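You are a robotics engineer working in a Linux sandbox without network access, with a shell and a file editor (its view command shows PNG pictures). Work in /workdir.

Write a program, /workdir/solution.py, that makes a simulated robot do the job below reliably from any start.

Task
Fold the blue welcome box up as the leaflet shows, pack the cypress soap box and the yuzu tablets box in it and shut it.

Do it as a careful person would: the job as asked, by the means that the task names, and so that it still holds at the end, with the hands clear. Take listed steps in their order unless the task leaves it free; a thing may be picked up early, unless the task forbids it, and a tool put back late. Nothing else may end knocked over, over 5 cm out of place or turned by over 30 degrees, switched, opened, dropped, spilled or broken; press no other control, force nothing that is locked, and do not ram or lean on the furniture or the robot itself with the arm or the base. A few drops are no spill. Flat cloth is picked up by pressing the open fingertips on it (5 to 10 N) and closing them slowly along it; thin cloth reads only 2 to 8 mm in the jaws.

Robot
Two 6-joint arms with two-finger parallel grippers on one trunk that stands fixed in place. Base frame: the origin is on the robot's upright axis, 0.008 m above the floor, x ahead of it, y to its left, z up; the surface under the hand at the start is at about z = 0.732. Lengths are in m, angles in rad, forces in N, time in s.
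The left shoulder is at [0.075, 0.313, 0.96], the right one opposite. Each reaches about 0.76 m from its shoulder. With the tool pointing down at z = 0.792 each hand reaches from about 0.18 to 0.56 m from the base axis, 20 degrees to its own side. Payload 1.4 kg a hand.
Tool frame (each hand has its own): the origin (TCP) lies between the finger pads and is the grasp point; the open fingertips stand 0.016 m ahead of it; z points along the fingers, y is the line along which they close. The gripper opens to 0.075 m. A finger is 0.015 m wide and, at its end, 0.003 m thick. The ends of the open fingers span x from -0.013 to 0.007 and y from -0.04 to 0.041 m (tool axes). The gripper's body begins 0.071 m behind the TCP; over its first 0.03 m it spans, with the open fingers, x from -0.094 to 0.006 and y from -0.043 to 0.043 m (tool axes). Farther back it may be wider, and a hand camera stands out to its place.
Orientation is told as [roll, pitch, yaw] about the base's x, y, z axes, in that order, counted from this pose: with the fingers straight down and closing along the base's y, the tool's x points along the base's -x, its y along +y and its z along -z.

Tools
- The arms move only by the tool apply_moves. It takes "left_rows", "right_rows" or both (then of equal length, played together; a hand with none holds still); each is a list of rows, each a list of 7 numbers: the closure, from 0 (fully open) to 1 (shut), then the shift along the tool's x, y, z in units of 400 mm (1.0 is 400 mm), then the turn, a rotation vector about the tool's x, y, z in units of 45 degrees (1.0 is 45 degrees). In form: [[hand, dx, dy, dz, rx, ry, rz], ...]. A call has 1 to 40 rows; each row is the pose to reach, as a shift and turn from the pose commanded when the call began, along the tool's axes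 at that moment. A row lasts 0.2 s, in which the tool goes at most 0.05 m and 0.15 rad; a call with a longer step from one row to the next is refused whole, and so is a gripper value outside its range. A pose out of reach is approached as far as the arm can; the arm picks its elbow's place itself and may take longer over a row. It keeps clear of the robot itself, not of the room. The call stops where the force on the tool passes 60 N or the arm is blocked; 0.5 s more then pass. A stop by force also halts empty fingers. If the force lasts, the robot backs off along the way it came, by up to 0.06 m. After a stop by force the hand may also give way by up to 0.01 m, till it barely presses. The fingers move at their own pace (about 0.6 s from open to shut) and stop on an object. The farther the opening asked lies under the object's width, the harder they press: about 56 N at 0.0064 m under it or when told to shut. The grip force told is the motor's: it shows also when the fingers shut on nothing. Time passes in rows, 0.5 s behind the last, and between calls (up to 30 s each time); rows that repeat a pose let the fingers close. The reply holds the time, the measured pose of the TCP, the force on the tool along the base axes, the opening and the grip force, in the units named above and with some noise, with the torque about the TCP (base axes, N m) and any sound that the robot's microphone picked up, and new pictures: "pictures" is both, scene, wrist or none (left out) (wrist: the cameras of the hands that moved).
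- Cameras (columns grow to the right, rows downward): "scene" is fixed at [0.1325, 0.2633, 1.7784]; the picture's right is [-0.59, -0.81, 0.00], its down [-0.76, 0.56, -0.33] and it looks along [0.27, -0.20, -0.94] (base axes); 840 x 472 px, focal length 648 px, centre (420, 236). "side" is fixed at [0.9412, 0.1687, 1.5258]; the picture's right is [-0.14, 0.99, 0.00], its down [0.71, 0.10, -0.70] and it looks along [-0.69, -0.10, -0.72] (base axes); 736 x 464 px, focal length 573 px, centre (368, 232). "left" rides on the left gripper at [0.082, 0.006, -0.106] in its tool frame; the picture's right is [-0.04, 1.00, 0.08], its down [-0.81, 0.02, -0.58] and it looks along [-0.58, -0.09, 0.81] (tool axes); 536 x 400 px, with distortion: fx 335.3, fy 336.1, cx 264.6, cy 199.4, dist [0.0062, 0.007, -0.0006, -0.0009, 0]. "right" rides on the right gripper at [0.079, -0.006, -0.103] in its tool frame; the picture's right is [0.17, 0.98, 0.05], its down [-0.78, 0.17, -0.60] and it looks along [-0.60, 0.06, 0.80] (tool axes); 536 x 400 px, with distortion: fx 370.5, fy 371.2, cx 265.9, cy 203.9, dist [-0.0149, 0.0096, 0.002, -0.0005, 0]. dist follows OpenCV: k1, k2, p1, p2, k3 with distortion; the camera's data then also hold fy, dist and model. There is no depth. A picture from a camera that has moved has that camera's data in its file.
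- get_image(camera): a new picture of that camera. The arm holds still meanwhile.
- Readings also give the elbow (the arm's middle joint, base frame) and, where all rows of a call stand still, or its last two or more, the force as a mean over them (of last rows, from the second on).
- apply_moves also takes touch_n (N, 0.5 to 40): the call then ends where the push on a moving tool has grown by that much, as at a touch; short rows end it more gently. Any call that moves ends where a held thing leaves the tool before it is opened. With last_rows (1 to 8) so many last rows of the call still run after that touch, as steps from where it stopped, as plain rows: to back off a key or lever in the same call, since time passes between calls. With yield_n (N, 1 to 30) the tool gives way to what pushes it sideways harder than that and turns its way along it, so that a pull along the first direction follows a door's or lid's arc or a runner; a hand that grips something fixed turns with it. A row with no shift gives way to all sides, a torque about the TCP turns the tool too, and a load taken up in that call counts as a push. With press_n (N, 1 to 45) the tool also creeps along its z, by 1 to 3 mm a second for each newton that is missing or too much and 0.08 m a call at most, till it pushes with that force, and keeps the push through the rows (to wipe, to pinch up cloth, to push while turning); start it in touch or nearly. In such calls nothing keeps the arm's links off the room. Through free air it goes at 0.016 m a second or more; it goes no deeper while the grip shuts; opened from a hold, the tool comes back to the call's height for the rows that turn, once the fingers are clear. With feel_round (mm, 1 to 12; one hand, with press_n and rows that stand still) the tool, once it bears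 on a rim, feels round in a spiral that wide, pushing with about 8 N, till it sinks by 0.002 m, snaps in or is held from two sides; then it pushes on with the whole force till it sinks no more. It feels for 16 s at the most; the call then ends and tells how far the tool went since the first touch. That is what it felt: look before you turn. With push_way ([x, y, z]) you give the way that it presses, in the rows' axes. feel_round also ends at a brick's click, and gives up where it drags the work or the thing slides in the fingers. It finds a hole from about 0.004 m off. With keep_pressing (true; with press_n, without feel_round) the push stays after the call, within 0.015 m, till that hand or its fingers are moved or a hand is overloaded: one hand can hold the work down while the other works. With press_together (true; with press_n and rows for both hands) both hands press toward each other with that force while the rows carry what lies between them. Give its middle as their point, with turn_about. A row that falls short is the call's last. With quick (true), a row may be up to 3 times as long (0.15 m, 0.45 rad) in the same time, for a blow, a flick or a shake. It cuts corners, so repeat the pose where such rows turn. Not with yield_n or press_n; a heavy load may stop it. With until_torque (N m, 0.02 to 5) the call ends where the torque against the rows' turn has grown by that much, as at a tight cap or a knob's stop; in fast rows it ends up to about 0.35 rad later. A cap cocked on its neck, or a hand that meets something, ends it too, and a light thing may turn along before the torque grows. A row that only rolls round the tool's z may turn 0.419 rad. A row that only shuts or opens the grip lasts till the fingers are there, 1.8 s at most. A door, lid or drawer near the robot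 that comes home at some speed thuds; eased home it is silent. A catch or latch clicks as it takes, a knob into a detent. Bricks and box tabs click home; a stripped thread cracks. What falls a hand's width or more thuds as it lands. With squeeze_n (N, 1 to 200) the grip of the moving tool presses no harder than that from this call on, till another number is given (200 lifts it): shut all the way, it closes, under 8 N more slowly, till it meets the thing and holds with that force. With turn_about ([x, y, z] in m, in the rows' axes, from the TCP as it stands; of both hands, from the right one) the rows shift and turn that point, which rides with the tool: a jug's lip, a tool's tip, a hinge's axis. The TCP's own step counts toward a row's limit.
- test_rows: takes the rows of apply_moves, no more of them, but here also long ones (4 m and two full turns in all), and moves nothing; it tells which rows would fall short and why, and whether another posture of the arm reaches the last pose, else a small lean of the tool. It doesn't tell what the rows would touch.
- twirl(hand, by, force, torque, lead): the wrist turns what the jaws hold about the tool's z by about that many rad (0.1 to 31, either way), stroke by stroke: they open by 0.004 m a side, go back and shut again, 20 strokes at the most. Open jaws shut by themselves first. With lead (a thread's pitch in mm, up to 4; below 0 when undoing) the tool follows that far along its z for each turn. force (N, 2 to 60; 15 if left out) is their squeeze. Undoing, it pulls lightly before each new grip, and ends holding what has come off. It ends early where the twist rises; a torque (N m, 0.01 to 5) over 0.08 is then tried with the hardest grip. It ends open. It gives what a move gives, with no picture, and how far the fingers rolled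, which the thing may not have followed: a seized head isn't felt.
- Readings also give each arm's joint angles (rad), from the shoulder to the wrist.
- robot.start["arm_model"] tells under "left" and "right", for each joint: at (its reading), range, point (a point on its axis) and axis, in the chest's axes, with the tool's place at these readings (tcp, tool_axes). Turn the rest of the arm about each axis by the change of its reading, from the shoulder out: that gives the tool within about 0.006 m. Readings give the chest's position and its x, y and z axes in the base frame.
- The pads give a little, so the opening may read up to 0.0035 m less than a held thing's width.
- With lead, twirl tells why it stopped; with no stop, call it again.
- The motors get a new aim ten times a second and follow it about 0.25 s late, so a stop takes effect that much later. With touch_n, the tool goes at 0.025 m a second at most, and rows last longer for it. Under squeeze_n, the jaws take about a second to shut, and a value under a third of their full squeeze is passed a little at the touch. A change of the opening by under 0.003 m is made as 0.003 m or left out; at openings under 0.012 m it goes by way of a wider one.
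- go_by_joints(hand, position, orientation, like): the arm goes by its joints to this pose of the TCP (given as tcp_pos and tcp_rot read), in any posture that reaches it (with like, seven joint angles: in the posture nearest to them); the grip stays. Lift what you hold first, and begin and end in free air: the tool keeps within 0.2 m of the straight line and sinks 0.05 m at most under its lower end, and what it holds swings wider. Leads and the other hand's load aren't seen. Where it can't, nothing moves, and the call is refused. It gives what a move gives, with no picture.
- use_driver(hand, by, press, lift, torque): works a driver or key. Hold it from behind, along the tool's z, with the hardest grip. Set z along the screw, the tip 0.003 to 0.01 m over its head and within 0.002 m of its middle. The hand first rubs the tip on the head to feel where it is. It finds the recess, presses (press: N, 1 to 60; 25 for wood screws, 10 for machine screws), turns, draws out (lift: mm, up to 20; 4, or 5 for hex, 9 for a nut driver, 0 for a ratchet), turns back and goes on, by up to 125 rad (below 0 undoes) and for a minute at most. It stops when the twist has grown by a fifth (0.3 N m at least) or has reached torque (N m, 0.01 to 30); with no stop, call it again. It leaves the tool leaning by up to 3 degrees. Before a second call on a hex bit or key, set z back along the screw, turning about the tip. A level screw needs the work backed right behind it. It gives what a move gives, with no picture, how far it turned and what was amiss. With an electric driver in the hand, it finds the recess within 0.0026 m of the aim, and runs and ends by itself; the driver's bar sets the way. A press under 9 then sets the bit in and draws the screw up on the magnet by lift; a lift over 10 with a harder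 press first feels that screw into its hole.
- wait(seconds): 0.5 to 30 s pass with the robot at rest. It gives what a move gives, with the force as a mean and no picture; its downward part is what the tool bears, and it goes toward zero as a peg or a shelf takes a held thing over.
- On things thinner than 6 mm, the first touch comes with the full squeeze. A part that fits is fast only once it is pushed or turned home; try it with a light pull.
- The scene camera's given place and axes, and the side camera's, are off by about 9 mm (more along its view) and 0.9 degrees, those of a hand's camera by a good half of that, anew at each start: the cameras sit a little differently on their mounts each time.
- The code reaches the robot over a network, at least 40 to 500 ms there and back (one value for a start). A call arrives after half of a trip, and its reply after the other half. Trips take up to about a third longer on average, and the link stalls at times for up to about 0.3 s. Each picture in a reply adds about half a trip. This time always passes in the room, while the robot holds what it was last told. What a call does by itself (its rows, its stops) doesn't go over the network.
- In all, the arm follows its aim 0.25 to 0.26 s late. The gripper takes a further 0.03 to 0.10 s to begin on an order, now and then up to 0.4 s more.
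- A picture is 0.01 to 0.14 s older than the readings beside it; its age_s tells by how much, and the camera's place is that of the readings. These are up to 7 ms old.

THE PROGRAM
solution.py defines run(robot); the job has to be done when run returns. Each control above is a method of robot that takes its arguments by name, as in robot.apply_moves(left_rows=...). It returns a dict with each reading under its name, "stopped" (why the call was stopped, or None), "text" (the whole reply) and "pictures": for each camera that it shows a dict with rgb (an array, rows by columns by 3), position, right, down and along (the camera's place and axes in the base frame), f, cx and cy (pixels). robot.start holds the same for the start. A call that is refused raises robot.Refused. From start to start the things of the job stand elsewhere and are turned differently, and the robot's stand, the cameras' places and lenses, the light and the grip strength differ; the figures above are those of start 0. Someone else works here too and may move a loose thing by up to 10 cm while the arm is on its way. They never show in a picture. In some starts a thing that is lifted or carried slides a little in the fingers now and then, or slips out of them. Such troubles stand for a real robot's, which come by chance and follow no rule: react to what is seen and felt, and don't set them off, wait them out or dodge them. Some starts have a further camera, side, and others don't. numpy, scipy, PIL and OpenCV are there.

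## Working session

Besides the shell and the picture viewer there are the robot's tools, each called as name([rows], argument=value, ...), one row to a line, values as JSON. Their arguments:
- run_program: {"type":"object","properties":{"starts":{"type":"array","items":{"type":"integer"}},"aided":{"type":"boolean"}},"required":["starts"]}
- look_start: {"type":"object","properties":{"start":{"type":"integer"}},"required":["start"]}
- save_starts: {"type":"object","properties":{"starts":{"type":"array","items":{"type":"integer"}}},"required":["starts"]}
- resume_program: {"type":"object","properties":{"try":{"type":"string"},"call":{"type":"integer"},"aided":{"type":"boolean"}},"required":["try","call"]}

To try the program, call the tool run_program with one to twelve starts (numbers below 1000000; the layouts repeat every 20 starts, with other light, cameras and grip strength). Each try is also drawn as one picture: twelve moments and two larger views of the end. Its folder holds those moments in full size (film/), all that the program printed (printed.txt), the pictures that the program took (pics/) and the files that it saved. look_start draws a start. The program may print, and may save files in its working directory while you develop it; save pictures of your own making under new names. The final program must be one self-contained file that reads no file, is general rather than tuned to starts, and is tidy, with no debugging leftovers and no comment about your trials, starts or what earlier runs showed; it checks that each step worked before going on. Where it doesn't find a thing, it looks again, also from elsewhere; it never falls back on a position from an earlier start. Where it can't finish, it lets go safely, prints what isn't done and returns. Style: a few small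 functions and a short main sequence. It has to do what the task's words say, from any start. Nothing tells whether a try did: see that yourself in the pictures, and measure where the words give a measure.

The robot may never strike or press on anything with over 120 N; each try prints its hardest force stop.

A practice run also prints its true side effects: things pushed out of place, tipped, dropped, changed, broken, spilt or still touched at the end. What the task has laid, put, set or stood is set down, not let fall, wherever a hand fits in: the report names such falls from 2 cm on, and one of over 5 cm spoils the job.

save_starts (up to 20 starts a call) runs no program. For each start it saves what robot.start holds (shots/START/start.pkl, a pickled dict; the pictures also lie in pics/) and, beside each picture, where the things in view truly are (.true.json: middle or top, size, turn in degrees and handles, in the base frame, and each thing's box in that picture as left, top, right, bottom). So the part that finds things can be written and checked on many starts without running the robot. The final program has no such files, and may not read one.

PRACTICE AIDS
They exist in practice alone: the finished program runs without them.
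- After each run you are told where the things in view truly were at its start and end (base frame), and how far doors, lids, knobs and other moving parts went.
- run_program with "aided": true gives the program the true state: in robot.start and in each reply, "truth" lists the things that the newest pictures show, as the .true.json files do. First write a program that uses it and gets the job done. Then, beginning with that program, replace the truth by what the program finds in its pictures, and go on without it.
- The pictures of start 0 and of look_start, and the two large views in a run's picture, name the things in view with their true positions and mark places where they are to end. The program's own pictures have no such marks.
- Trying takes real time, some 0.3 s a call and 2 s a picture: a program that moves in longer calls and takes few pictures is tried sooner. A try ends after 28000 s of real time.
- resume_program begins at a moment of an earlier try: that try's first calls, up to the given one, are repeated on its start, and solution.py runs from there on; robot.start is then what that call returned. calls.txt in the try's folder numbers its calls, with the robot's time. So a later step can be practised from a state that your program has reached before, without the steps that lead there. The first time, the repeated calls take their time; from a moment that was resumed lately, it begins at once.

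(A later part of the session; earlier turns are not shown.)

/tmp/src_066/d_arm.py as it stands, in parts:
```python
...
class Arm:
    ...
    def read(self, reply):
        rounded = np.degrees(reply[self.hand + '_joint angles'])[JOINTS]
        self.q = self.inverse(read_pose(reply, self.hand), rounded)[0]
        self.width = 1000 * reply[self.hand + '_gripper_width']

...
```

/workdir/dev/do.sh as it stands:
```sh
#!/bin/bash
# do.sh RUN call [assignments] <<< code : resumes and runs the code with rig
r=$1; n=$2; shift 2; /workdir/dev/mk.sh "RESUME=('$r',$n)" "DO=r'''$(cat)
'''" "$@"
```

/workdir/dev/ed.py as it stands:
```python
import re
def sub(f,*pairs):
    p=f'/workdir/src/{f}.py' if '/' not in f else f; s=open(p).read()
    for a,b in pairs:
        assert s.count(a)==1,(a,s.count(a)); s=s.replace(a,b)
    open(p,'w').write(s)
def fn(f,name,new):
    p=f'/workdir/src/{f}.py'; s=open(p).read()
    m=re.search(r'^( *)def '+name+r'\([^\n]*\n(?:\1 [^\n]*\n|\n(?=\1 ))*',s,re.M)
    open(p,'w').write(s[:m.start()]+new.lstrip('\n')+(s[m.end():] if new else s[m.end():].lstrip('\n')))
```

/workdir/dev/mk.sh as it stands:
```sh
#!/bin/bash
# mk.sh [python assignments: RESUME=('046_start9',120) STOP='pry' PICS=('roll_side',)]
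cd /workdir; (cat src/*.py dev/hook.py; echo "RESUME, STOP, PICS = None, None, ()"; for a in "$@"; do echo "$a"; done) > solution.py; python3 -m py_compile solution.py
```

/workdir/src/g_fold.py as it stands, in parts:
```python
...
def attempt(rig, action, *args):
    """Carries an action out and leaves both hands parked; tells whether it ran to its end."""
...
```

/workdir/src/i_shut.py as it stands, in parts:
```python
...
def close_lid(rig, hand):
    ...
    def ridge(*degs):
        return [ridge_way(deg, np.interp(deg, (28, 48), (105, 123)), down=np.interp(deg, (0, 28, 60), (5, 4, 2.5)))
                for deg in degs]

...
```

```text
truly, at the start (base frame, m): blue welcome box middle [0.271, 0.055, 0.739], turned -107.0 degrees; cypress soap box middle [0.454, -0.253, 0.746], turned -10.0 degrees; blue welcome box inside top [0.275, 0.054, 0.74], turned -107.0 degrees; yuzu tablets box middle [0.531, 0.332, 0.745], turned -165.0 degrees; blue welcome box right back ear middle [0.314, -0.075, 0.739], turned to 0.0 degrees (shut 90.0, open 0.0); blue welcome box right lid wing middle [0.394, -0.09, 0.739], turned to 0.0 degrees (shut 90.0, open 0.0); blue welcome box right outer wall middle [0.236, -0.062, 0.739], turned to -0.0 degrees (shut 90.0, open 0.0); blue welcome box right wall top middle [0.226, -0.093, 0.739], turned to -0.0 degrees (shut 90.0, open 0.0); blue welcome box right inner wall middle [0.217, -0.123, 0.739], turned to -0.0 degrees (shut 90.0, open 0.0); blue welcome box back wall middle [0.349, 0.032, 0.739], turned to -0.0 degrees (shut 90.0, open 0.0); blue welcome box lid middle [0.424, 0.009, 0.739], turned to -0.0 degrees (shut 90.0, open 0.0); blue welcome box right front ear middle [0.163, -0.029, 0.739], turned to -0.0 degrees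 (shut 90.0, open 0.0); blue welcome box tuck flap middle [0.496, -0.013, 0.739], turned to -0.0 degrees (shut 90.0, open 0.0); blue welcome box left inner wall middle [0.326, 0.234, 0.739], turned to -0.0 degrees (shut 90.0, open 0.0); blue welcome box left wall top middle [0.317, 0.203, 0.739], turned to -0.0 degrees (shut 90.0, open 0.0); blue welcome box front wall middle [0.195, 0.079, 0.739], turned to 0.0 degrees (shut 90.0, open 0.0)
truly, at the end (base frame, m): blue welcome box middle [0.385, 0.011, 0.739], turned -89.0 degrees; yuzu tablets box middle [0.391, 0.007, 0.766], turned 94.0 degrees; blue welcome box left wall top middle [0.384, 0.101, 0.796], turned to 93.1 degrees (shut 90.0, open 0.0); blue welcome box left front ear middle [0.354, 0.1, 0.767], turned to 89.4 degrees (shut 90.0, open 0.0); blue welcome box right wall top middle [0.387, -0.08, 0.796], turned to 93.0 degrees (shut 90.0, open 0.0); blue welcome box right front ear middle [0.358, -0.08, 0.767], turned to 89.4 degrees (shut 90.0, open 0.0); blue welcome box left outer wall middle [0.384, 0.104, 0.768], turned to 89.5 degrees (shut 90.0, open 0.0); blue welcome box left inner wall middle [0.384, 0.097, 0.768], turned to 86.1 degrees (shut 90.0, open 0.0); blue welcome box left lid wing middle [0.385, 0.092, 0.773], turned to 91.9 degrees (shut 90.0, open 0.0); blue welcome box right outer wall middle [0.387, -0.083, 0.768], turned to 89.5 degrees (shut 90.0, open 0.0); blue welcome box right inner wall middle [0.387, -0.076, 0.768], turned to 86.3 degrees (shut 90.0, open 0.0); blue welcome box right lid wing middle [0.388, -0.07, 0.773], turned to 94.7 degrees (shut 90.0, open 0.0); blue welcome box left back ear middle [0.412, 0.101, 0.766], turned to 89.5 degrees (shut 90.0, open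 0.0); blue welcome box right back ear middle [0.416, -0.079, 0.766], turned to 89.5 degrees (shut 90.0, open 0.0); blue welcome box front wall middle [0.334, 0.01, 0.767], turned to 89.1 degrees (shut 90.0, open 0.0); blue welcome box tuck flap middle [0.337, 0.01, 0.766], turned to 88.2 degrees (shut 90.0, open 0.0)
truly, parts that move: blue welcome box right back ear turns from 90 (shut) to 0 (open) degrees: 0 at the start, -26 to 150.5 on the way, 89.5 at the end; blue welcome box right lid wing turns from 90 (shut) to 0 (open) degrees: 0 at the start, 0 to 160.3 on the way, 94.7 at the end; blue welcome box right outer wall turns from 90 (shut) to 0 (open) degrees: -0 at the start, -0.9 to 90.4 on the way, 89.5 at the end; blue welcome box right wall top turns from 90 (shut) to 0 (open) degrees: -0 at the start, -0.5 to 99.5 on the way, 93 at the end; blue welcome box right inner wall turns from 90 (shut) to 0 (open) degrees: -0 at the start, -0 to 110.2 on the way, 86.3 at the end; blue welcome box back wall turns from 90 (shut) to 0 (open) degrees: -0 at the start, -0 to 147.5 on the way, 91.3 at the end; blue welcome box lid turns from 90 (shut) to 0 (open) degrees: -0 at the start, -7.6 to 91.4 on the way, 91.4 at the end; blue welcome box right front ear turns from 90 (shut) to 0 (open) degrees: -0 at the start, -22.7 to 151 on the way, 89.4 at the end
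DONE 1982 s

start 26: the program ran to its end; ended at 247 s after 154 calls; force stops 0; side effects: none; picture: runs/071_start26/film.png
truly, at the start (base frame, m): blue welcome box middle [0.29, 0.174, 0.74], turned -82.0 degrees; cypress soap box middle [0.439, -0.124, 0.747], turned -144.0 degrees; blue welcome box inside top [0.294, 0.175, 0.742], turned -82.0 degrees; yuzu tablets box middle [0.399, 0.504, 0.747], turned 149.0 degrees; blue pyjama top middle [0.406, 0.788, 0.773], its own corners (two of the hem, then the upper outer ends) [[0.452, 0.698, 0.742], [0.441, 0.789, 0.74], [0.466, 0.867, 0.743], [0.317, 0.739, 0.74]], the middle of its top edge [0.351, 0.875, 0.749], 23% lying open; blue welcome box left inner wall middle [0.265, 0.359, 0.74], turned to -0.0 degrees (shut 90.0, open 0.0); blue welcome box left wall top middle [0.269, 0.328, 0.74], turned to -0.0 degrees (shut 90.0, open 0.0); blue welcome box left outer wall middle [0.273, 0.296, 0.74], turned to -0.0 degrees (shut 90.0, open 0.0); blue welcome box right inner wall middle [0.316, -0.01, 0.74], turned to -0.0 degrees (shut 90.0, open 0.0); blue welcome box left front ear middle [0.196, 0.275, 0.74], turned to -0.0 degrees (shut 90.0, open 0.0); blue welcome box left back ear middle [0.353, 0.297, 0.74], turned to 0.0 degrees (shut 90.0, open 0.0); blue welcome box right wall top middle [0.311, 0.021, 0.74], turned to -0.0 degrees (shut 90.0, open 0.0)
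truly, at the end (base frame, m): blue welcome box middle [0.25, 0.02, 0.74], turned -93.0 degrees; cypress soap box middle [0.542, -0.21, 0.747], turned -180.0 degrees; blue welcome box inside top [0.254, 0.02, 0.742], turned -93.0 degrees; yuzu tablets box middle [0.399, 0.504, 0.747], turned 149.0 degrees; blue welcome box left inner wall middle [0.26, 0.206, 0.74], turned to 0.0 degrees (shut 90.0, open 0.0); blue welcome box left wall top middle [0.258, 0.175, 0.74], turned to 0.1 degrees (shut 90.0, open 0.0); blue welcome box right inner wall middle [0.24, -0.166, 0.74], turned to 0.0 degrees (shut 90.0, open 0.0); blue welcome box left outer wall middle [0.256, 0.143, 0.74], turned to 0.0 degrees (shut 90.0, open 0.0); blue welcome box right wall top middle [0.241, -0.134, 0.74], turned to 0.0 degrees (shut 90.0, open 0.0); blue welcome box left back ear middle [0.334, 0.128, 0.747], turned to 0.1 degrees (shut 90.0, open 0.0); blue welcome box right outer wall middle [0.243, -0.102, 0.74], turned to -0.0 degrees (shut 90.0, open 0.0); blue welcome box right back ear middle [0.322, -0.096, 0.747], turned to 0.1 degrees (shut 90.0, open 0.0); blue welcome box left front ear middle [0.177, 0.137, 0.741], turned to 1.1 degrees (shut 90.0, open 0.0); blue welcome box left lid wing middle [0.411, 0.115, 0.768], turned to 0.1 degrees (shut 90.0, open 0.0); blue welcome box right lid wing middle [0.4, -0.091, 0.768], turned to 0.2 degrees (shut 90.0, open 0.0); blue welcome box right front ear middle [0.165, -0.088, 0.74], turned to 0.1 degrees (shut 90.0, open 0.0)
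truly, parts that move: blue welcome box left inner wall turns from 90 (shut) to 0 (open) degrees: -0 at the start, -0 to -0 on the way, 0 at the end; blue welcome box left wall top turns from 90 (shut) to 0 (open) degrees: -0 at the start, -0.1 to 0.1 on the way, 0.1 at the end; blue welcome box left outer wall turns from 90 (shut) to 0 (open) degrees: -0 at the start, -0 to 1.1 on the way, 0 at the end; blue welcome box right inner wall turns from 90 (shut) to 0 (open) degrees: -0 at the start, -0 to -0 on the way, 0 at the end; blue welcome box left front ear turns from 90 (shut) to 0 (open) degrees: -0 at the start, -0 to 1.1 on the way, 1.1 at the end; blue welcome box left back ear turns from 90 (shut) to 0 (open) degrees: 0 at the start, 0 to 9.2 on the way, 0.1 at the end; blue welcome box right wall top turns from 90 (shut) to 0 (open) degrees: -0 at the start, -0 to -0 on the way, 0 at the end; blue welcome box left lid wing turns from 90 (shut) to 0 (open) degrees: 0 at the start, -0.1 to 0.1 on the way, 0.1 at the end
FAILED the box does not slide into place 528 s

start 27: the program ran to its end; ended at 1103 s after 458 calls; force stops 0; side effects: none; picture: runs/071_start27/film.png
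truly, at the start (base frame, m): blue welcome box middle [0.351, -0.049, 0.735], turned -125.0 degrees; cypress soap box middle [0.482, -0.322, 0.743], turned -16.0 degrees; blue welcome box inside top [0.354, -0.051, 0.736], turned -125.0 degrees; yuzu tablets box middle [0.415, 0.289, 0.741], turned -123.0 degrees; blue welcome box right lid wing middle [0.423, -0.225, 0.735], turned to 0.0 degrees (shut 90.0, open 0.0); blue welcome box right back ear middle [0.351, -0.186, 0.735], turned to 0.0 degrees (shut 90.0, open 0.0); blue welcome box right wall top middle [0.262, -0.176, 0.735], turned to -0.0 degrees (shut 90.0, open 0.0); blue welcome box right outer wall middle [0.28, -0.149, 0.735], turned to -0.0 degrees (shut 90.0, open 0.0); blue welcome box right inner wall middle [0.244, -0.201, 0.735], turned to -0.0 degrees (shut 90.0, open 0.0); blue welcome box lid middle [0.481, -0.14, 0.735], turned to -0.0 degrees (shut 90.0, open 0.0); blue welcome box back wall middle [0.417, -0.095, 0.735], turned to -0.0 degrees (shut 90.0, open 0.0); blue welcome box tuck flap middle [0.543, -0.183, 0.735], turned to -0.0 degrees (shut 90.0, open 0.0); blue welcome box left front ear middle [0.35, 0.089, 0.735], turned to -0.0 degrees (shut 90.0, open 0.0); blue welcome box right front ear middle [0.221, -0.095, 0.735], turned to -0.0 degrees (shut 90.0, open 0.0); blue welcome box front wall middle [0.285, -0.003, 0.735], turned to 0.0 degrees (shut 90.0, open 0.0); blue welcome box left outer wall middle [0.421, 0.052, 0.735], turned to -0.0 degrees (shut 90.0, open 0.0)
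truly, at the end (base frame, m): blue welcome box middle [0.383, 0.013, 0.735], turned -88.0 degrees; blue welcome box inside top [0.387, 0.013, 0.736], turned -88.0 degrees; blue welcome box left wall top middle [0.38, 0.103, 0.792], turned to 92.7 degrees (shut 90.0, open 0.0); blue welcome box left front ear middle [0.35, 0.102, 0.763], turned to 89.4 degrees (shut 90.0, open 0.0); blue welcome box right wall top middle [0.386, -0.077, 0.792], turned to 92.3 degrees (shut 90.0, open 0.0); blue welcome box right front ear middle [0.357, -0.078, 0.763], turned to 89.4 degrees (shut 90.0, open 0.0); blue welcome box left outer wall middle [0.38, 0.107, 0.764], turned to 89.5 degrees (shut 90.0, open 0.0); blue welcome box left inner wall middle [0.38, 0.099, 0.764], turned to 86.6 degrees (shut 90.0, open 0.0); blue welcome box left lid wing middle [0.381, 0.094, 0.769], turned to 91.9 degrees (shut 90.0, open 0.0); blue welcome box right outer wall middle [0.386, -0.08, 0.764], turned to 89.5 degrees (shut 90.0, open 0.0); blue welcome box right inner wall middle [0.386, -0.073, 0.764], turned to 87.0 degrees (shut 90.0, open 0.0); blue welcome box right lid wing middle [0.387, -0.068, 0.769], turned to 92.6 degrees (shut 90.0, open 0.0); blue welcome box left back ear middle [0.408, 0.104, 0.762], turned to 89.5 degrees (shut 90.0, open 0.0); blue welcome box right back ear middle [0.415, -0.076, 0.762], turned to 89.5 degrees (shut 90.0, open 0.0); blue welcome box front wall middle [0.331, 0.011, 0.763], turned to 89.1 degrees (shut 90.0, open 0.0); blue welcome box tuck flap middle [0.334, 0.011, 0.762], turned to 88.2 degrees (shut 90.0, open 0.0)
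truly, parts that move: blue welcome box right lid wing turns from 90 (shut) to 0 (open) degrees: 0 at the start, 0 to 160.6 on the way, 92.6 at the end; blue welcome box right back ear turns from 90 (shut) to 0 (open) degrees: 0 at the start, -14.7 to 151.4 on the way, 89.5 at the end; blue welcome box right wall top turns from 90 (shut) to 0 (open) degrees: -0 at the start, -0.5 to 98 on the way, 92.3 at the end; blue welcome box right outer wall turns from 90 (shut) to 0 (open) degrees: -0 at the start, -2.4 to 90.4 on the way, 89.5 at the end; blue welcome box right inner wall turns from 90 (shut) to 0 (open) degrees: -0 at the start, -0 to 111.4 on the way, 87 at the end; blue welcome box lid turns from 90 (shut) to 0 (open) degrees: -0 at the start, -6.7 to 91.4 on the way, 91.4 at the end; blue welcome box back wall turns from 90 (shut) to 0 (open) degrees: -0 at the start, -0 to 143.2 on the way, 91.3 at the end; blue welcome box tuck flap turns from 90 (shut) to 0 (open) degrees: -0 at the start, -1.4 to 121.4 on the way, 88.2 at the end
DONE 2176 s

start 28: the program ran to its end; ended at 1093 s after 454 calls; force stops 0; side effects: none; picture: runs/071_start28/film.png
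truly, at the start (base frame, m): blue welcome box middle [0.337, 0.084, 0.74], turned -122.0 degrees; cypress soap box middle [0.466, -0.296, 0.747], turned -92.0 degrees; blue welcome box inside top [0.34, 0.082, 0.742], turned -122.0 degrees; yuzu tablets box middle [0.549, 0.358, 0.747], turned -83.0 degrees; blue welcome box right back ear middle [0.345, -0.054, 0.74], turned to 0.0 degrees (shut 90.0, open 0.0); blue welcome box right wall top middle [0.255, -0.048, 0.74], turned to -0.0 degrees (shut 90.0, open 0.0); blue welcome box right inner wall middle [0.238, -0.074, 0.74], turned to -0.0 degrees (shut 90.0, open 0.0); blue welcome box right outer wall middle [0.272, -0.02, 0.74], turned to -0.0 degrees (shut 90.0, open 0.0); blue welcome box right lid wing middle [0.418, -0.088, 0.74], turned to 0.0 degrees (shut 90.0, open 0.0); blue welcome box back wall middle [0.405, 0.041, 0.74], turned to -0.0 degrees (shut 90.0, open 0.0); blue welcome box right front ear middle [0.21, 0.03, 0.74], turned to -0.0 degrees (shut 90.0, open 0.0); blue welcome box lid middle [0.472, -0.001, 0.74], turned to -0.0 degrees (shut 90.0, open 0.0); blue welcome box front wall middle [0.269, 0.126, 0.74], turned to 0.0 degrees (shut 90.0, open 0.0); blue welcome box tuck flap middle [0.536, -0.041, 0.74], turned to -0.0 degrees (shut 90.0, open 0.0); blue welcome box left back ear middle [0.464, 0.137, 0.74], turned to 0.0 degrees (shut 90.0, open 0.0); blue welcome box left lid wing middle [0.527, 0.087, 0.74], turned to 0.0 degrees (shut 90.0, open 0.0)
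truly, at the end (base frame, m): blue welcome box middle [0.383, 0.016, 0.74], turned -94.0 degrees; cypress soap box middle [0.395, 0.016, 0.75], turned -93.0 degrees; blue welcome box inside top [0.387, 0.016, 0.742], turned -94.0 degrees; yuzu tablets box middle [0.395, 0.015, 0.768], turned -94.0 degrees; blue welcome box left wall top middle [0.388, 0.106, 0.798], turned to 93.1 degrees (shut 90.0, open 0.0); blue welcome box left front ear middle [0.359, 0.108, 0.768], turned to 89.4 degrees (shut 90.0, open 0.0); blue welcome box right wall top middle [0.377, -0.074, 0.798], turned to 92.6 degrees (shut 90.0, open 0.0); blue welcome box left outer wall middle [0.389, 0.11, 0.769], turned to 89.5 degrees (shut 90.0, open 0.0); blue welcome box right front ear middle [0.347, -0.072, 0.768], turned to 89.4 degrees (shut 90.0, open 0.0); blue welcome box left lid wing middle [0.389, 0.098, 0.775], turned to 91.6 degrees (shut 90.0, open 0.0); blue welcome box left inner wall middle [0.388, 0.103, 0.77], turned to 86.2 degrees (shut 90.0, open 0.0); blue welcome box right outer wall middle [0.377, -0.077, 0.769], turned to 89.5 degrees (shut 90.0, open 0.0); blue welcome box right inner wall middle [0.377, -0.07, 0.77], turned to 86.6 degrees (shut 90.0, open 0.0); blue welcome box right lid wing middle [0.378, -0.065, 0.775], turned to 92.5 degrees (shut 90.0, open 0.0); blue welcome box left back ear middle [0.417, 0.104, 0.767], turned to 89.5 degrees (shut 90.0, open 0.0); blue welcome box right back ear middle [0.405, -0.075, 0.767], turned to 89.5 degrees (shut 90.0, open 0.0)
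truly, parts that move: blue welcome box right back ear turns from 90 (shut) to 0 (open) degrees: 0 at the start, -17.8 to 148.9 on the way, 89.5 at the end; blue welcome box right wall top turns from 90 (shut) to 0 (open) degrees: -0 at the start, -0.6 to 97.9 on the way, 92.6 at the end; blue welcome box right inner wall turns from 90 (shut) to 0 (open) degrees: -0 at the start, -0 to 111.7 on the way, 86.6 at the end; blue welcome box right outer wall turns from 90 (shut) to 0 (open) degrees: -0 at the start, -1.1 to 90.4 on the way, 89.5 at the end; blue welcome box right lid wing turns from 90 (shut) to 0 (open) degrees: 0 at the start, -0.1 to 160.3 on the way, 92.5 at the end; blue welcome box back wall turns from 90 (shut) to 0 (open) degrees: -0 at the start, -0 to 144.6 on the way, 91.2 at the end; blue welcome box right front ear turns from 90 (shut) to 0 (open) degrees: -0 at the start, -19.5 to 151.1 on the way, 89.4 at the end; blue welcome box lid turns from 90 (shut) to 0 (open) degrees: -0 at the start, -8.6 to 91.5 on the way, 91.5 at the end
DONE 2084 s
```

```bash
cd /workdir && python3 dev/sum.py 071; sed -E 's/ [lr][fb]e(89|90)-(8|9|10|11|12|13|14)//g; s/\| [0-9]+:e-?[0-2],-?[0-2],-?[0-2] (\||$)/|/g; s/\| [0-9]+:e-?[0-2],-?[0-2],-?[0-2] ?(\||$)/|/g' /tmp/tl.txt | cut -c1-260
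```

```text
071_start21 slide pry=18 slide pry=15 back=77 front=85 press=84 ear=85 ear=86 ear=87 ear=86 roll=93 seat=93 roll=93 seat=94 put_in put_in wing=91 wing=91 close_lid=91 [411 DONE]
071_start24 slide pry=18 slide pry=15 back=77 slide front=86 press=85 ear=83 ear=87 ear=86 ear=87 roll=94 seat=94 roll=82 seat=92 put_in [317 TROUBLE a small box is no longer where it was] 328:put_in put_in wing=92 wing=91 close_lid=91 [442 DONE]
071_start25 set_aside slide pry=20 slide pry=21 back=77 slide front=86 press=86 ear=86 ear=87 ear=86 ear=87 roll=93 seat=93 roll=93 [291 e0,-1,0 lo70-36] seat=93 put_in put_in [354 e-5,-3,0 ] wing=92 wing=89 [389 e1,-1,0 back90+10] [402 e0,-1,0 lid-0-10 rw89-52] 402:wing=95 [408 e1,1,0 rw89-47] close_lid=91 [454 DONE]
071_start26 set_aside slide pry=15 slide [125 ! slide+20 right hand : row 7 (row 7: robot's body; short by 0.014 m and 0.0 rad)] [125 TROUBLE a move has ended early (out of reach)] 130:slide [131 ! slide+20 right hand : row 6 (row 6: robot's body; short by 0.004 m and 0.0 rad)] [131 TROUBLE a move has ended early (out of reach)] 136:slide [137 ! slide+20 right hand : row 6 (row 6: robot's body; short by 0.023 m and 0.0 rad)] [137 TROUBLE a move has ended early (out of reach)] 142:slide [143 ! slide+20 right hand : row 6 (row 6: robot's body; short by 0.004 m and 0.0 rad)] [143 TROUBLE a move has ended early (out of reach)] 148:slide [149 ! slide+20 right hand : row 7 (row 7: robot's body; short by 0.014 m and 0.0 rad)] [149 TROUBLE a move has ended early (out of reach)] [154 FAILED the box does not slide into place]
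071_start27 set_aside slide pry=15 slide pry=14 150:pry=26 back=78 slide front=86 press=84 ear=85 ear=87 ear=87 ear=87 roll=83 seat=92 roll=82 [314 e0,0,0 lo69-34] seat=93 put_in put_in wing=92 wing=93 close_lid=91 [458 DONE]
071_start28 slide 81:slide pry=17 slide pry=12 131:pry=20 back=78 slide front=86 press=84 ear=84 ear=88 ear=86 ear=87 roll=84 [266 ! draw_down+8 right hand : row 2 (row 2: robot's body; short by 0.014 m and 0.035 rad)] seat=93 roll=93 seat=93 put_in put_in [353 TROUBLE a small box is no longer where it was] 364:put_in wing=92 wing=93 close_lid=92 [454 DONE]
071_start29 slide pry=18 slide pry=15 back=78 slide front=86 press=84 ear=84 ear=87 ear=86 ear=86 roll=77 [240 ! draw_down+8 right hand : row 1 (row 1: robot's body; short by 0.008 m and 0.017 rad)] seat=92 roll=86 seat=94 put_in put_in wing=92 wing=93 close_lid=91 [419 DONE]
071_start35 set_aside slide 114:slide pry=18 slide pry=16 back=78 slide front=87 press=85 ear=85 ear=87 ear=84 ear=86 roll=93 seat=93 roll=93 [328 e0,0,0 lo69-35] seat=93 put_in put_in wing=92 wing=90 close_lid=91 [473 DONE]
071_start36 slide pry=16 slide pry=11 121:pry=18 back=78 front=85 press=84 ear=86 ear=85 ear=84 ear=87 roll=84 seat=92 roll=84 seat=94 put_in put_in wing=92 wing=94 close_lid=91 [414 DONE]
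071_start37 slide pry=15 slide pry=13 slide back=77 slide front=81 press=81 ear=85 ear=91 ear=86 ear=86 roll=80 seat=93 roll=90 seat=92 put_in put_in [355 TROUBLE a small box is not in the jaws] 366:put_in wing=92 wing=91 close_lid=53 [458 FAILED the lid stands open by 37 degrees]
071_start38 slide pry=16 slide pry=12 119:pry=18 back=77 front=84 press=84 ear=83 ear=86 [193 e0,-1,0 lfe86-87] 193:ear=92 ear=86 ear=86 [223 e0,0,-1 rfe86-87] 223:ear=91 [233 e1,0,0 rfe91-96] 233:ear=91 roll=87 seat=93 roll=86 seat=92 put_in put_in wing=91 wing=92 close_lid=91 [442 DONE]
071_start39 set_aside slide 107:slide pry=17 slide pry=16 back=78 front=85 press=77 [186 TROUBLE a pose is out of the left hand's reach] 191:press=85 ear=84 ear=86 ear=86 ear=86 roll=93 seat=93 roll=81 seat=93 put_in put_in wing=91 wing=91 close_lid=91 [446 DONE]
061_start10 n=32 mean [  1.2   0.6   0.3 649. ] min 241.0 3.8s 269:e0,0,0 lo65-34 | 317:e1,-1,0 | 349:e3,0,0 | 388:e1,2,1 | 436:e1,-1,0 tuck88-5
061_start13 n=33 mean [  0.7   0.5   0.3 597.9] min 209.0 4.1s 440:e0,0,0 lid92-4
061_start14 n=30 mean [  0.5   0.5   0.3 662. ] min 382.0 3.9s 238:e0,-1,0 rt56-29 ri19+40 | 249:e0,2,0 rt56-29 ri19+40 | 296:e1,1,0 rfe87-9 rt20+33 ri59-31 | 307:e-1,0,0 rfe87-8 | 315:e0,0,0 rfe87-9 ro50-4 rt16+35 ri60-34
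061_start4 n=4 mean [  0.6   0.2   0.1 989.8] min 971.0 2.4s 
061_start5 n=32 mean [  0.4   0.6   0.2 654.7] min 288.0 4.0s 285:e0,-1,0 lo68-36 | 403:e0,0,0 | 430:e0,-1,0 lid91-4
061_start6
061_start7
061_start8 n=36 mean [  0.5   0.4   0.2 679.2] min 285.0 4.4s 344:e0,-1,0
062_start14 n=33 mean [  0.6   0.5   0.2 652. ] min 341.0 4.0s 173:e-3,0,0  | 323:e-1,0,0 tuck-0+8 | 341:e0,0,0 tuck-0+9 | 371:e1,0,0 tuck-0+10 | 386:e1,1,0 tuck-0+10 | 395:e0,1,0 tuck-0+10 | 402:e1,0,0 tuck-0+8 |
062_start4 n=42 mean [  0.6   0.4   0.4 728.2] min 194.0 3.4s 306:e0,0,0 back78-4 | 482:e1,-1,0 | 526:e0,0,0 | 578:e1,0,-1
062_start6 n=35 mean [  0.7   0.6   0.3 650.2] min 212.0 3.3s 364:e1,-1,1 lo70-37 | 508:e1,0,0 tuck88-4
062_start7 n=34 mean [  0.8   0.5   0.3 587.9] min 249.0 3.8s 330:e1,-1,0 lo69-35
066_start20 n=32 mean [  0.4   0.6   0.3 638.6] min 222.0 3.8s 219:e0,-1,-1 rfe-7+4 | 229:e0,0,-1 rfe-7+4
066_start21 n=22 mean [  0.8   0.3   0.3 813.4] min 531.0 4.3s 271:e1,1,1 rt70+20 ri108-19 | 278:e1,0,0 rt70+20 ri108-18 | 285:e1,0,0 rt70+19 ri108-18 | 292:e2,0,0 rt70+19 ri107-18 | 299:e2,0,1 rt70+19 ri107-18 | 306:e1,0,0 rt70+19 ri107-17
066_start22 n=34 mean [  0.5   0.5   0.6 593.3] min 199.0 2.9s 143:e-3,-1,0  | 282:e-1,-3,1 lo0+14 lt23-23 | 308:e0,0,1 lo49-28 | 440:e0,1,0 |
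066_start23 n=32 mean [  0.6   0.4   0.4 683. ] min 283.0 2.9s 167:e-1,1,0 back78-5 | 295:e1,0,0 lo70-36
066_start29 n=21 mean [  0.4   0.3   0.4 779.4] min 401.0 3.4s 181:e0,0,1 lfe-7+7 | 245:e-1,1,1 rt70+21 ri108-18 | 252:e0,0,1 rt70+20 ri108-18 | 259:e0,0,1 rt70+20 ri108-17 | 266:e-1,0,1 rt70+20 ri107-17 | 273:e0,0,0 rt70+20 ri107-17 | 280:e-1,0,0 rt70+20 ri10
066_start31 n=33 mean [  1.5   0.8   0.3 661.8] min 265.0 9.4s 318:e1,0,0 lo63-48 lt8+27 | 343:e3,1,0  | 397:e3,0,0  | 416:e3,1,0  | 435:e3,1,0  | 462:e1,1,0 tuck88-4
066_start32 n=32 mean [  0.7   0.8   0.3 628.8] min 207.0 3.2s 447:e1,1,0 tuck88-5
066_start35 n=8 mean [  0.4   0.3   0.2 850.4] min 676.0 3.9s 
066_start36 n=34 mean [  0.6   0.7   0.2 639.4] min 189.0 6.4s 182:e-1,1,0 front84-15 | 309:e-1,2,0 | 407:e0,3,0 | 420:e0,0,0 rw92+5 | 454:e1,0,0 lid92-4
066_start37 n=22 mean [  1.    0.6   0.6 865.8] min 754.0 17.3s 
066_start38 n=20 mean [  0.6   0.5   0.3 764.8] min 419.0 7.8s 244:e-1,0,0 | 283:e1,0,0
066_start39 n=14 mean [  0.4   0.8   0.2 728.4] min 484.0 8.5s 235:e0,1,0 front78-10 rfe94-96
```

```bash
cd /workdir; cat src/*.py > keep/sol_071.py; awk '$2>=110 && $2<=131' runs/071_start26/trace.txt | grep -v "park" | cut -c3-150; echo; awk '$2>=430' runs/071_start37/trace.txt | grep -v "park" | cut -c3-150; echo;  awk '$2>=383' runs/071_start21/trace.txt | grep -v "park" | cut -c3-150
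```

```text
110 slide+26 |box -41,-160,-8| l 5,137,77.8 e-1,2,-2 r 4,145,80.1 e-1,-1,0
114   look 271,7,0 e1,-1,0 back-0-1
114 pry left 36 104
115 pry+7 || l 73,104,14 e0,0,3
116 pry+8 || l 68,107,-6 e-6,3,-7
117 pry+9 || l 68,107,-5 e-3,3,-7 w71
118 pry+10 back=36 lbe=9|box -19,14,-3| l 56,116,12 e-8,12,-10 w51
119 pry+11 floor=2 back=15 lbe=0|box -19,14,-3| l 70,112,11 e-1,8,-4
120 pry+12 floor=0|box -22,11,-3| l 72,104,109 e-1,0,-1
124   look 250,17,-3 e1,-1,0 back15-0
124 slide 
125 ! slide+20 right hand : row 7 (row 7: the arm would meet the robot's body; short by 0.014 m and 0.0 rad)
125 slide+20 || l -179,226,37.6 e1,12,35 r -200,189,52.2 e1,16,50
125 TROUBLE a move has ended early (out of reach)
126 retreat+8 || l -180,226,129 e0,0,-1 r -202,189,130 e-2,0,0
130   look 249,17,-3 e1,-1,0 back15-0
130 slide 
131 ! slide+20 right hand : row 6 (row 6: the arm would meet the robot's body; short by 0.004 m and 0.0 rad)
131 slide+20 || l -181,235,61.0 e0,21,58 r -200,195,67.6 e1,22,65
131 TROUBLE a move has ended early (out of reach)

430 fold_tuck+6 || r 56,31,180 e0,1,-1
431 fold_tuck+7 || r 55,32,180 e0,2,-1
432 fold_tuck+8 || r 56,31,182 e0,1,1 w2
433 fold_tuck+9 back=87 lid=-6 tuck=91|box 5,3,2| r 55,29,161 e1,-1,2 w2
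434 fold_tuck+10 back=90 lid=1 tuck=58|box 4,3,2| r 38,31,171 e2,1,0 w2
435 fold_tuck+11 tuck=51|box 4,3,2| r 32,30,227 e0,0,2
436 close_lid+11 |box 4,3,2| r 65,20,202 e1,1,2
437 close_lid+12 lid=11 tuck=93|box 4,3,2| r 27,24,150 e-4,5,0
438 follow+4 back=91 lid=20 tuck=99|box 4,3,2| r 13,23,139 e-7,4,-5
439 follow+4 lid=22 tuck=102|box 4,3,2| r 9,23,133 e-1,4,-2
440 follow+4 lid=25 tuck=105|box 4,3,2| r 3,23,128 e2,4,1
441 free_front+2 |box 4,3,2| l -49,48,45 e6,0,1 w3
442 free_front+3 |box 3,5,2| l -106,227,174 e-1,2,-1
443 ! follow+4 stopped in row 2 (right hand): the held thing left the tool; the commanded pose is now the measured one
443 follow+4 lid=38 tuck=101|box 12,11,2| r -4,17,117 e3,-2,3
444 follow+4 lid=41 tuck=98|box 13,11,2| l -105,225,175 e0,0,0 r -7,17,113 e0,-2,0
445 ! follow+4 stopped in row 2 (right hand): the held thing left the tool; the commanded pose is now the measured one
445 follow+4 lid=62 tuck=75|box 26,11,3| r -13,18,94 e-2,-1,-6
446 follow+4 tuck=73|box 25,9,3| l -105,226,175 e0,1,0 r -15,20,92 e-4,1,-8
447 follow+4 lid=68|box 24,8,3| r -21,21,83 e-5,2,-8
448 follow+4 lid=73|box 24,8,3| r -24,21,75 e-4,3,-7
449 follow+4 lid=76|box 24,8,3| r -25,22,70 e-4,3,-6
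450 close_lid+16 lid=78 tuck=62|box 17,8,2| r -48,22,75 e-5,3,-6
451 close_lid+17 front=91 lid=86 tuck=51|box 18,9,2| r -48,21,66 e-2,3,1
452 close_lid+18 tuck=42|box 20,10,2| r -46,21,63 e0,2,-2
453 close_lid+19 lid=79 tuck=49|box 20,10,2| r -45,19,77 e1,0,-3
454 close_lid+20 lid=53|box 11,9,-1| r -47,23,159 e-1,4,-6
455   c 10,3,90 z3 t0 y 5,-3,90 z21 t0
458   look 398,24,-3 e0,-1,-1 lid53+1 tuck49+1
458 FAILED the lid stands open by 37 degrees

384   look 370,-12,-2 e0,0,0 
385 fold_tuck+6 || r 60,28,183 e0,-2,2
386 fold_tuck+7 || r 60,29,181 e0,-1,0
387 fold_tuck+8 lid=-3 tuck=-2|| r 60,29,181 e0,-1,0 w2
388 fold_tuck+9 back=86 lid=-8 tuck=92|| r 55,29,162 e1,-1,3 w2
389 fold_tuck+10 back=89 lid=-1 tuck=59|| r 38,30,173 e2,0,2 w2
390 fold_tuck+11 tuck=52|| r 32,31,226 e0,1,1
391 close_lid+11 || r 63,18,201 e0,-1,2
392 close_lid+12 back=91 lid=11 tuck=95|| r 24,21,150 e-7,2,0
393 follow+4 lid=19 tuck=100|| r 11,20,140 e-9,1,-4
394 follow+4 lid=22 tuck=103|| r 8,20,135 e-2,2,-1
395 follow+4 tuck=110|| r 2,20,127 e1,1,1 w40
396 free_front+2 lid=24|| l -52,47,44 e2,-1,0 w3
397 free_front+3 tuck=112|| l -108,227,176 e-3,2,1
398 follow+4 lid=30 tuck=116|| r -6,20,116 e0,1,3
399 follow+4 lid=42 tuck=122|box 6,4,-2| r -7,16,104 e3,-3,4
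400 follow+4 lid=53 tuck=121|box 7,4,-1| r -14,15,93 e2,-4,2
401 follow+4 lid=62 tuck=119|box 8,4,-1| r -18,15,82 e1,-4,0
402 follow+4 lid=67|box 8,4,-1| r -20,15,76 e1,-4,0
403 close_lid+16 tuck=104|box 3,4,-2| r -38,16,82 e5,-2,2
404 close_lid+17 lid=88 tuck=92|box 3,4,-2| r -42,17,64 e4,-2,-1
405 close_lid+18 lid=91 tuck=88|box 3,3,-3| r -44,18,59 e2,-1,-5
406 close_lid+19 |box 3,3,-3| r -46,20,77 e0,1,-3
407 close_lid+20 |box 3,3,-3| r -46,20,162 e0,1,-3
408   c 11,1,92 z3 t0 y 12,-5,-89 z22 t0
411   look 374,-10,-4 e1,-1,1 lid91-2 tuck88-2
411 DONE
```

```bash
cd /workdir && grep "^0 " runs/071_start37/trace.txt | grep close_lid | head -1; python3 - <<'EOF'
exec(open('dev/ed.py').read())
sub('i_shut',("np.interp(deg, (28, 48), (105, 123)), down=np.interp(deg, (0, 28, 60), (5, 4, 2.5)))","np.interp(deg, (12, 28), (105, 121)), down=np.interp(deg, (0, 28, 60), (5, 6, 2.5)))"))
EOF
n=$(grep "^0 " runs/071_start37/trace.txt | grep close_lid | head -1 | cut -d' ' -f2); dev/do.sh 071_start37 $n "FINE=('lid','tuck','right_grasp_force')" <<'EOF'
attempt(rig, close_lid, 'right')
EOF
```

```text
0 423 close_lid right
```

```bash
cd /workdir && cat src/i_shut.py && tail -30 solution.py
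```

```text
# ---------------------------------------------------------------- shutting

TRAY = {'back': 89}


def riding(panel, folds, way):
    """A waypoint whose pose is given over the flat blank, carried along with a panel."""
    return panel_poses({**TRAY, **folds})[panel] @ way[0], way[1]


def fold_wing(rig, hand):
    """Sweeps a wing round with one finger and pinches it toward the lid, which the other finger backs."""
    def way(deg, force=0.):
        point, normal = on('left wing', {**TRAY, 'left wing': deg}, 163, np.interp(deg, (60, 130), (125, 120)), -2.5)
        width = np.interp(deg, (90, 135), (60, 55.5 - point[0]))
        return at(*point, out=60, width=width, spot=(-5, -width / 2, 0), push=force * normal)

    grip_front(rig, OTHER[hand])
    rig.go(hand, [shifted(way(-25), -30, 90, 30), shifted(way(-25), 0, 40, 15), way(-25)])
    for arc in ((0, 15, 30, 45), (60, 75, 90), (105, 120, 135)):
        rig.go(hand, [way(deg, np.interp(deg, (45, 105, 120, 135), (5, 3, 3, 2))) for deg in arc])
    rig.go(hand, [way(150, 1), way(165)], hold=20)
    rig.go(hand, [way(deg) for deg in (145, 130, 115, 100, 80)])
    rig.go(hand, [shifted(way(80), 0, 60, 20), PARK])
    free_front(rig, OTHER[hand])


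def fold_tuck(rig, hand):
    """Takes the tuck flap by its faces and turns it over."""
    def way(deg, lid=0., reach=22., width=0.):
        return riding('tuck', {'tuck': deg, 'lid': lid}, at(209 + reach, 30, 0, out=20, back=-90, width=width))

    now = rig.folds['tuck'], rig.folds['lid']
    rig.go(hand, [shifted(way(*now, 40, 50), 0, 120, 10), way(*now, 40, 50), way(*now, 22, 50)])
    rig.go(hand, way(*now, 22, 16), hold=2)
    rig.go(hand, way(*now), hold=3, squeeze_n=30)
    rig.go(hand, [way(deg, -deg / 7.5) for deg in np.linspace(now[0] + 10, 95, 8)], hold=20)
    rig.go(hand, [way(deg, (58 - deg) / 2.9) for deg in np.linspace(95, 58, 4)], hold=1)
    rig.go(hand, [way(58, 0, 22, 30)] * 3 + [way(58, 0, 70, 30), way(20, 0, 70, 30)], squeeze_n=200)


def ridge_way(lid, tuck, slack=0., down=0., ahead=0., reach=36.):
    """The open jaws astride the fold between the lid and the tuck flap, with a fingertip on each."""
    near = on('tuck', {'tuck': tuck}, 209 + reach, 25, -CARD / 2)[0] - (0, 0, CARD / 2)
    tilt = np.interp(lid, (0, 25), (np.interp(tuck, (60, 110), (-5, 5)), 30))
    width = (near[2] + CARD / 2) / cos(tilt) + slack
    return riding('lid', {'lid': lid},
                  at(*near, out=20, back=-89 - tilt, width=width, spot=(6.5, -width / 2, 0), push=(ahead, 0, -down)))


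def follow(rig, hand, ways, drag):
    """Goes through waypoints, pushing along the way the harder the more the hand trails; gives that push."""
    for last, way in zip(ways, ways[1:]):
        along = (way[0] - last[0])[:3, 3] / gap(way[0], last[0])[0]
        rig.go(hand, pushing(way, *way[1][1:] + drag * along))
        drag = np.clip(drag + .2 * rig.trail(hand) @ along, 0, 9)
    return drag


def lid_way(deg, width, tilt, force=0.):
    point, normal = on('lid', {**TRAY, 'lid': deg}, 175.5, 25, -2)
    return at(*point, out=20, back=tilt, width=width, spot=(6.5, width / 2, 0), push=force * normal)


def close_lid(rig, hand):
    """Brings the lid down with the tuck flap bent in, so that it passes behind the front wall."""
    def ridge(*degs):
        return [ridge_way(deg, np.interp(deg, (12, 28), (105, 121)), down=np.interp(deg, (0, 28, 60), (5, 6, 2.5)))
                for deg in degs]

    grip_front(rig, OTHER[hand], at(-53, 48, 44, out=50))
    if rig.folds['tuck'] < 40:
        fold_tuck(rig, hand)
    else:
        rig.go(hand, shifted(ridge_way(0, 30, 35), 0, 120, 30))
    rig.go(hand, ridge_way(0, 30, 35, reach=40))
    rig.go(hand, [ridge_way(0, deg, 12, 5, 1) for deg in (60, 75, 90)] + ridge(4))
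    drag = follow(rig, hand, ridge(4, 12, 20, 28), .5)
    free_front(rig, OTHER[hand])
    follow(rig, hand, ridge(28, 38, 48, 56, 63, 68), drag / 2)
    rig.go(hand, [lid_way(71, 46, 18, 3), lid_way(74, 65, 5, 3)])
    rig.go(hand, [lid_way(82, 65, 0, 4), lid_way(90, 65, 0, 5)])
    rig.go(hand, lid_way(90, 65, 0, 12), hold=30)
    rig.go(hand, [shifted(lid_way(90, 65, 0), 0, 0, z) for z in (0, 15)], step=4)
    rig.go(hand, shifted(lid_way(90, 65, 0), 0, 0, 100))


def shut(rig):
    for hand in HANDS:
        crease(rig, hand + ' wing', 86, 78, fold_wing, hand)
    attempt(rig, close_lid, 'right')
    rig.look([{'lid': lid, 'tuck': tuck} for lid in range(0, 94, 3) for tuck in (0, 40, 55, 70, min(105, 178 - lid))])
    if rig.folds['lid'] < 86:
        raise Trouble(f"the lid stands open by {90 - rig.folds['lid']:.0f} degrees")
def run(robot):
    first = 0
    try:
        if 'arm_model' in robot.start and not RESUME: rig = Rig(Proxy(robot))
        else:
            S = pickle.load(open(glob.glob(f'/workdir/runs/{RESUME[0]}*')[0] + '/states.pkl', 'rb')); s = pickle.loads(S[RESUME[1]])
            rig = Rig.__new__(Rig); rig.goal = 380.; vars(rig).update(s['rig']); rig.arms = {}; D.W, D.truth, D.n, first = s['W'], s['truth'], RESUME[1], s['step']; D.reply = robot.start; D.shown = tfolds()
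            for h, v in s['arms'].items(): rig.arms[h] = Arm.__new__(Arm); vars(rig.arms[h]).update(v, told=Row(*v['told']))
            rig.robot = Proxy(robot); rig.folds.update(FIX)
        D.rig, D.step = rig, first
        if DO: exec(DO, {**globals(), 'rig': rig}); raise SystemExit
        for D.step in range(first, len(STEPS)):
            STEPS[D.step][1](rig)
            if D.step == 0:
                if D.truth: D.W = rig.place @ inv(tbox())
                say('cal ' + ' '.join(f'{ints(a.offsets)} m{ints(a.mount[:3, 3])}' for a in rig.arms.values()) + (f' W{ints(xyw(inv(HOME) @ D.W @ HOME))}' if D.truth else '')); snapshot(rig)
        say('DONE')
    except Trouble as e: say(f'FAILED {e}')
    except SystemExit: say('STOP')
    except Exception: say('CRASH ' + traceback.format_exc()[-700:].replace('\n', ' // '))
    finally:
        print(D.lines[-1][2], round(time.time() - D.t0), 's')
        pickle.dump(D.states, open('states.pkl', 'wb'))
        pickle.dump(dict(log=D.log, arms={h: dict(vars(a), told=None) for h, a in D.rig.arms.items()}), open('log.pkl', 'wb'))
FIX, ONCE, FINE, DO = {}, False, (), None
RESUME, STOP, PICS = None, None, ()
RESUME=('071_start37',423)
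DO=r'''attempt(rig, close_lid, 'right')
'''
FINE=('lid','tuck','right_grasp_force')
```

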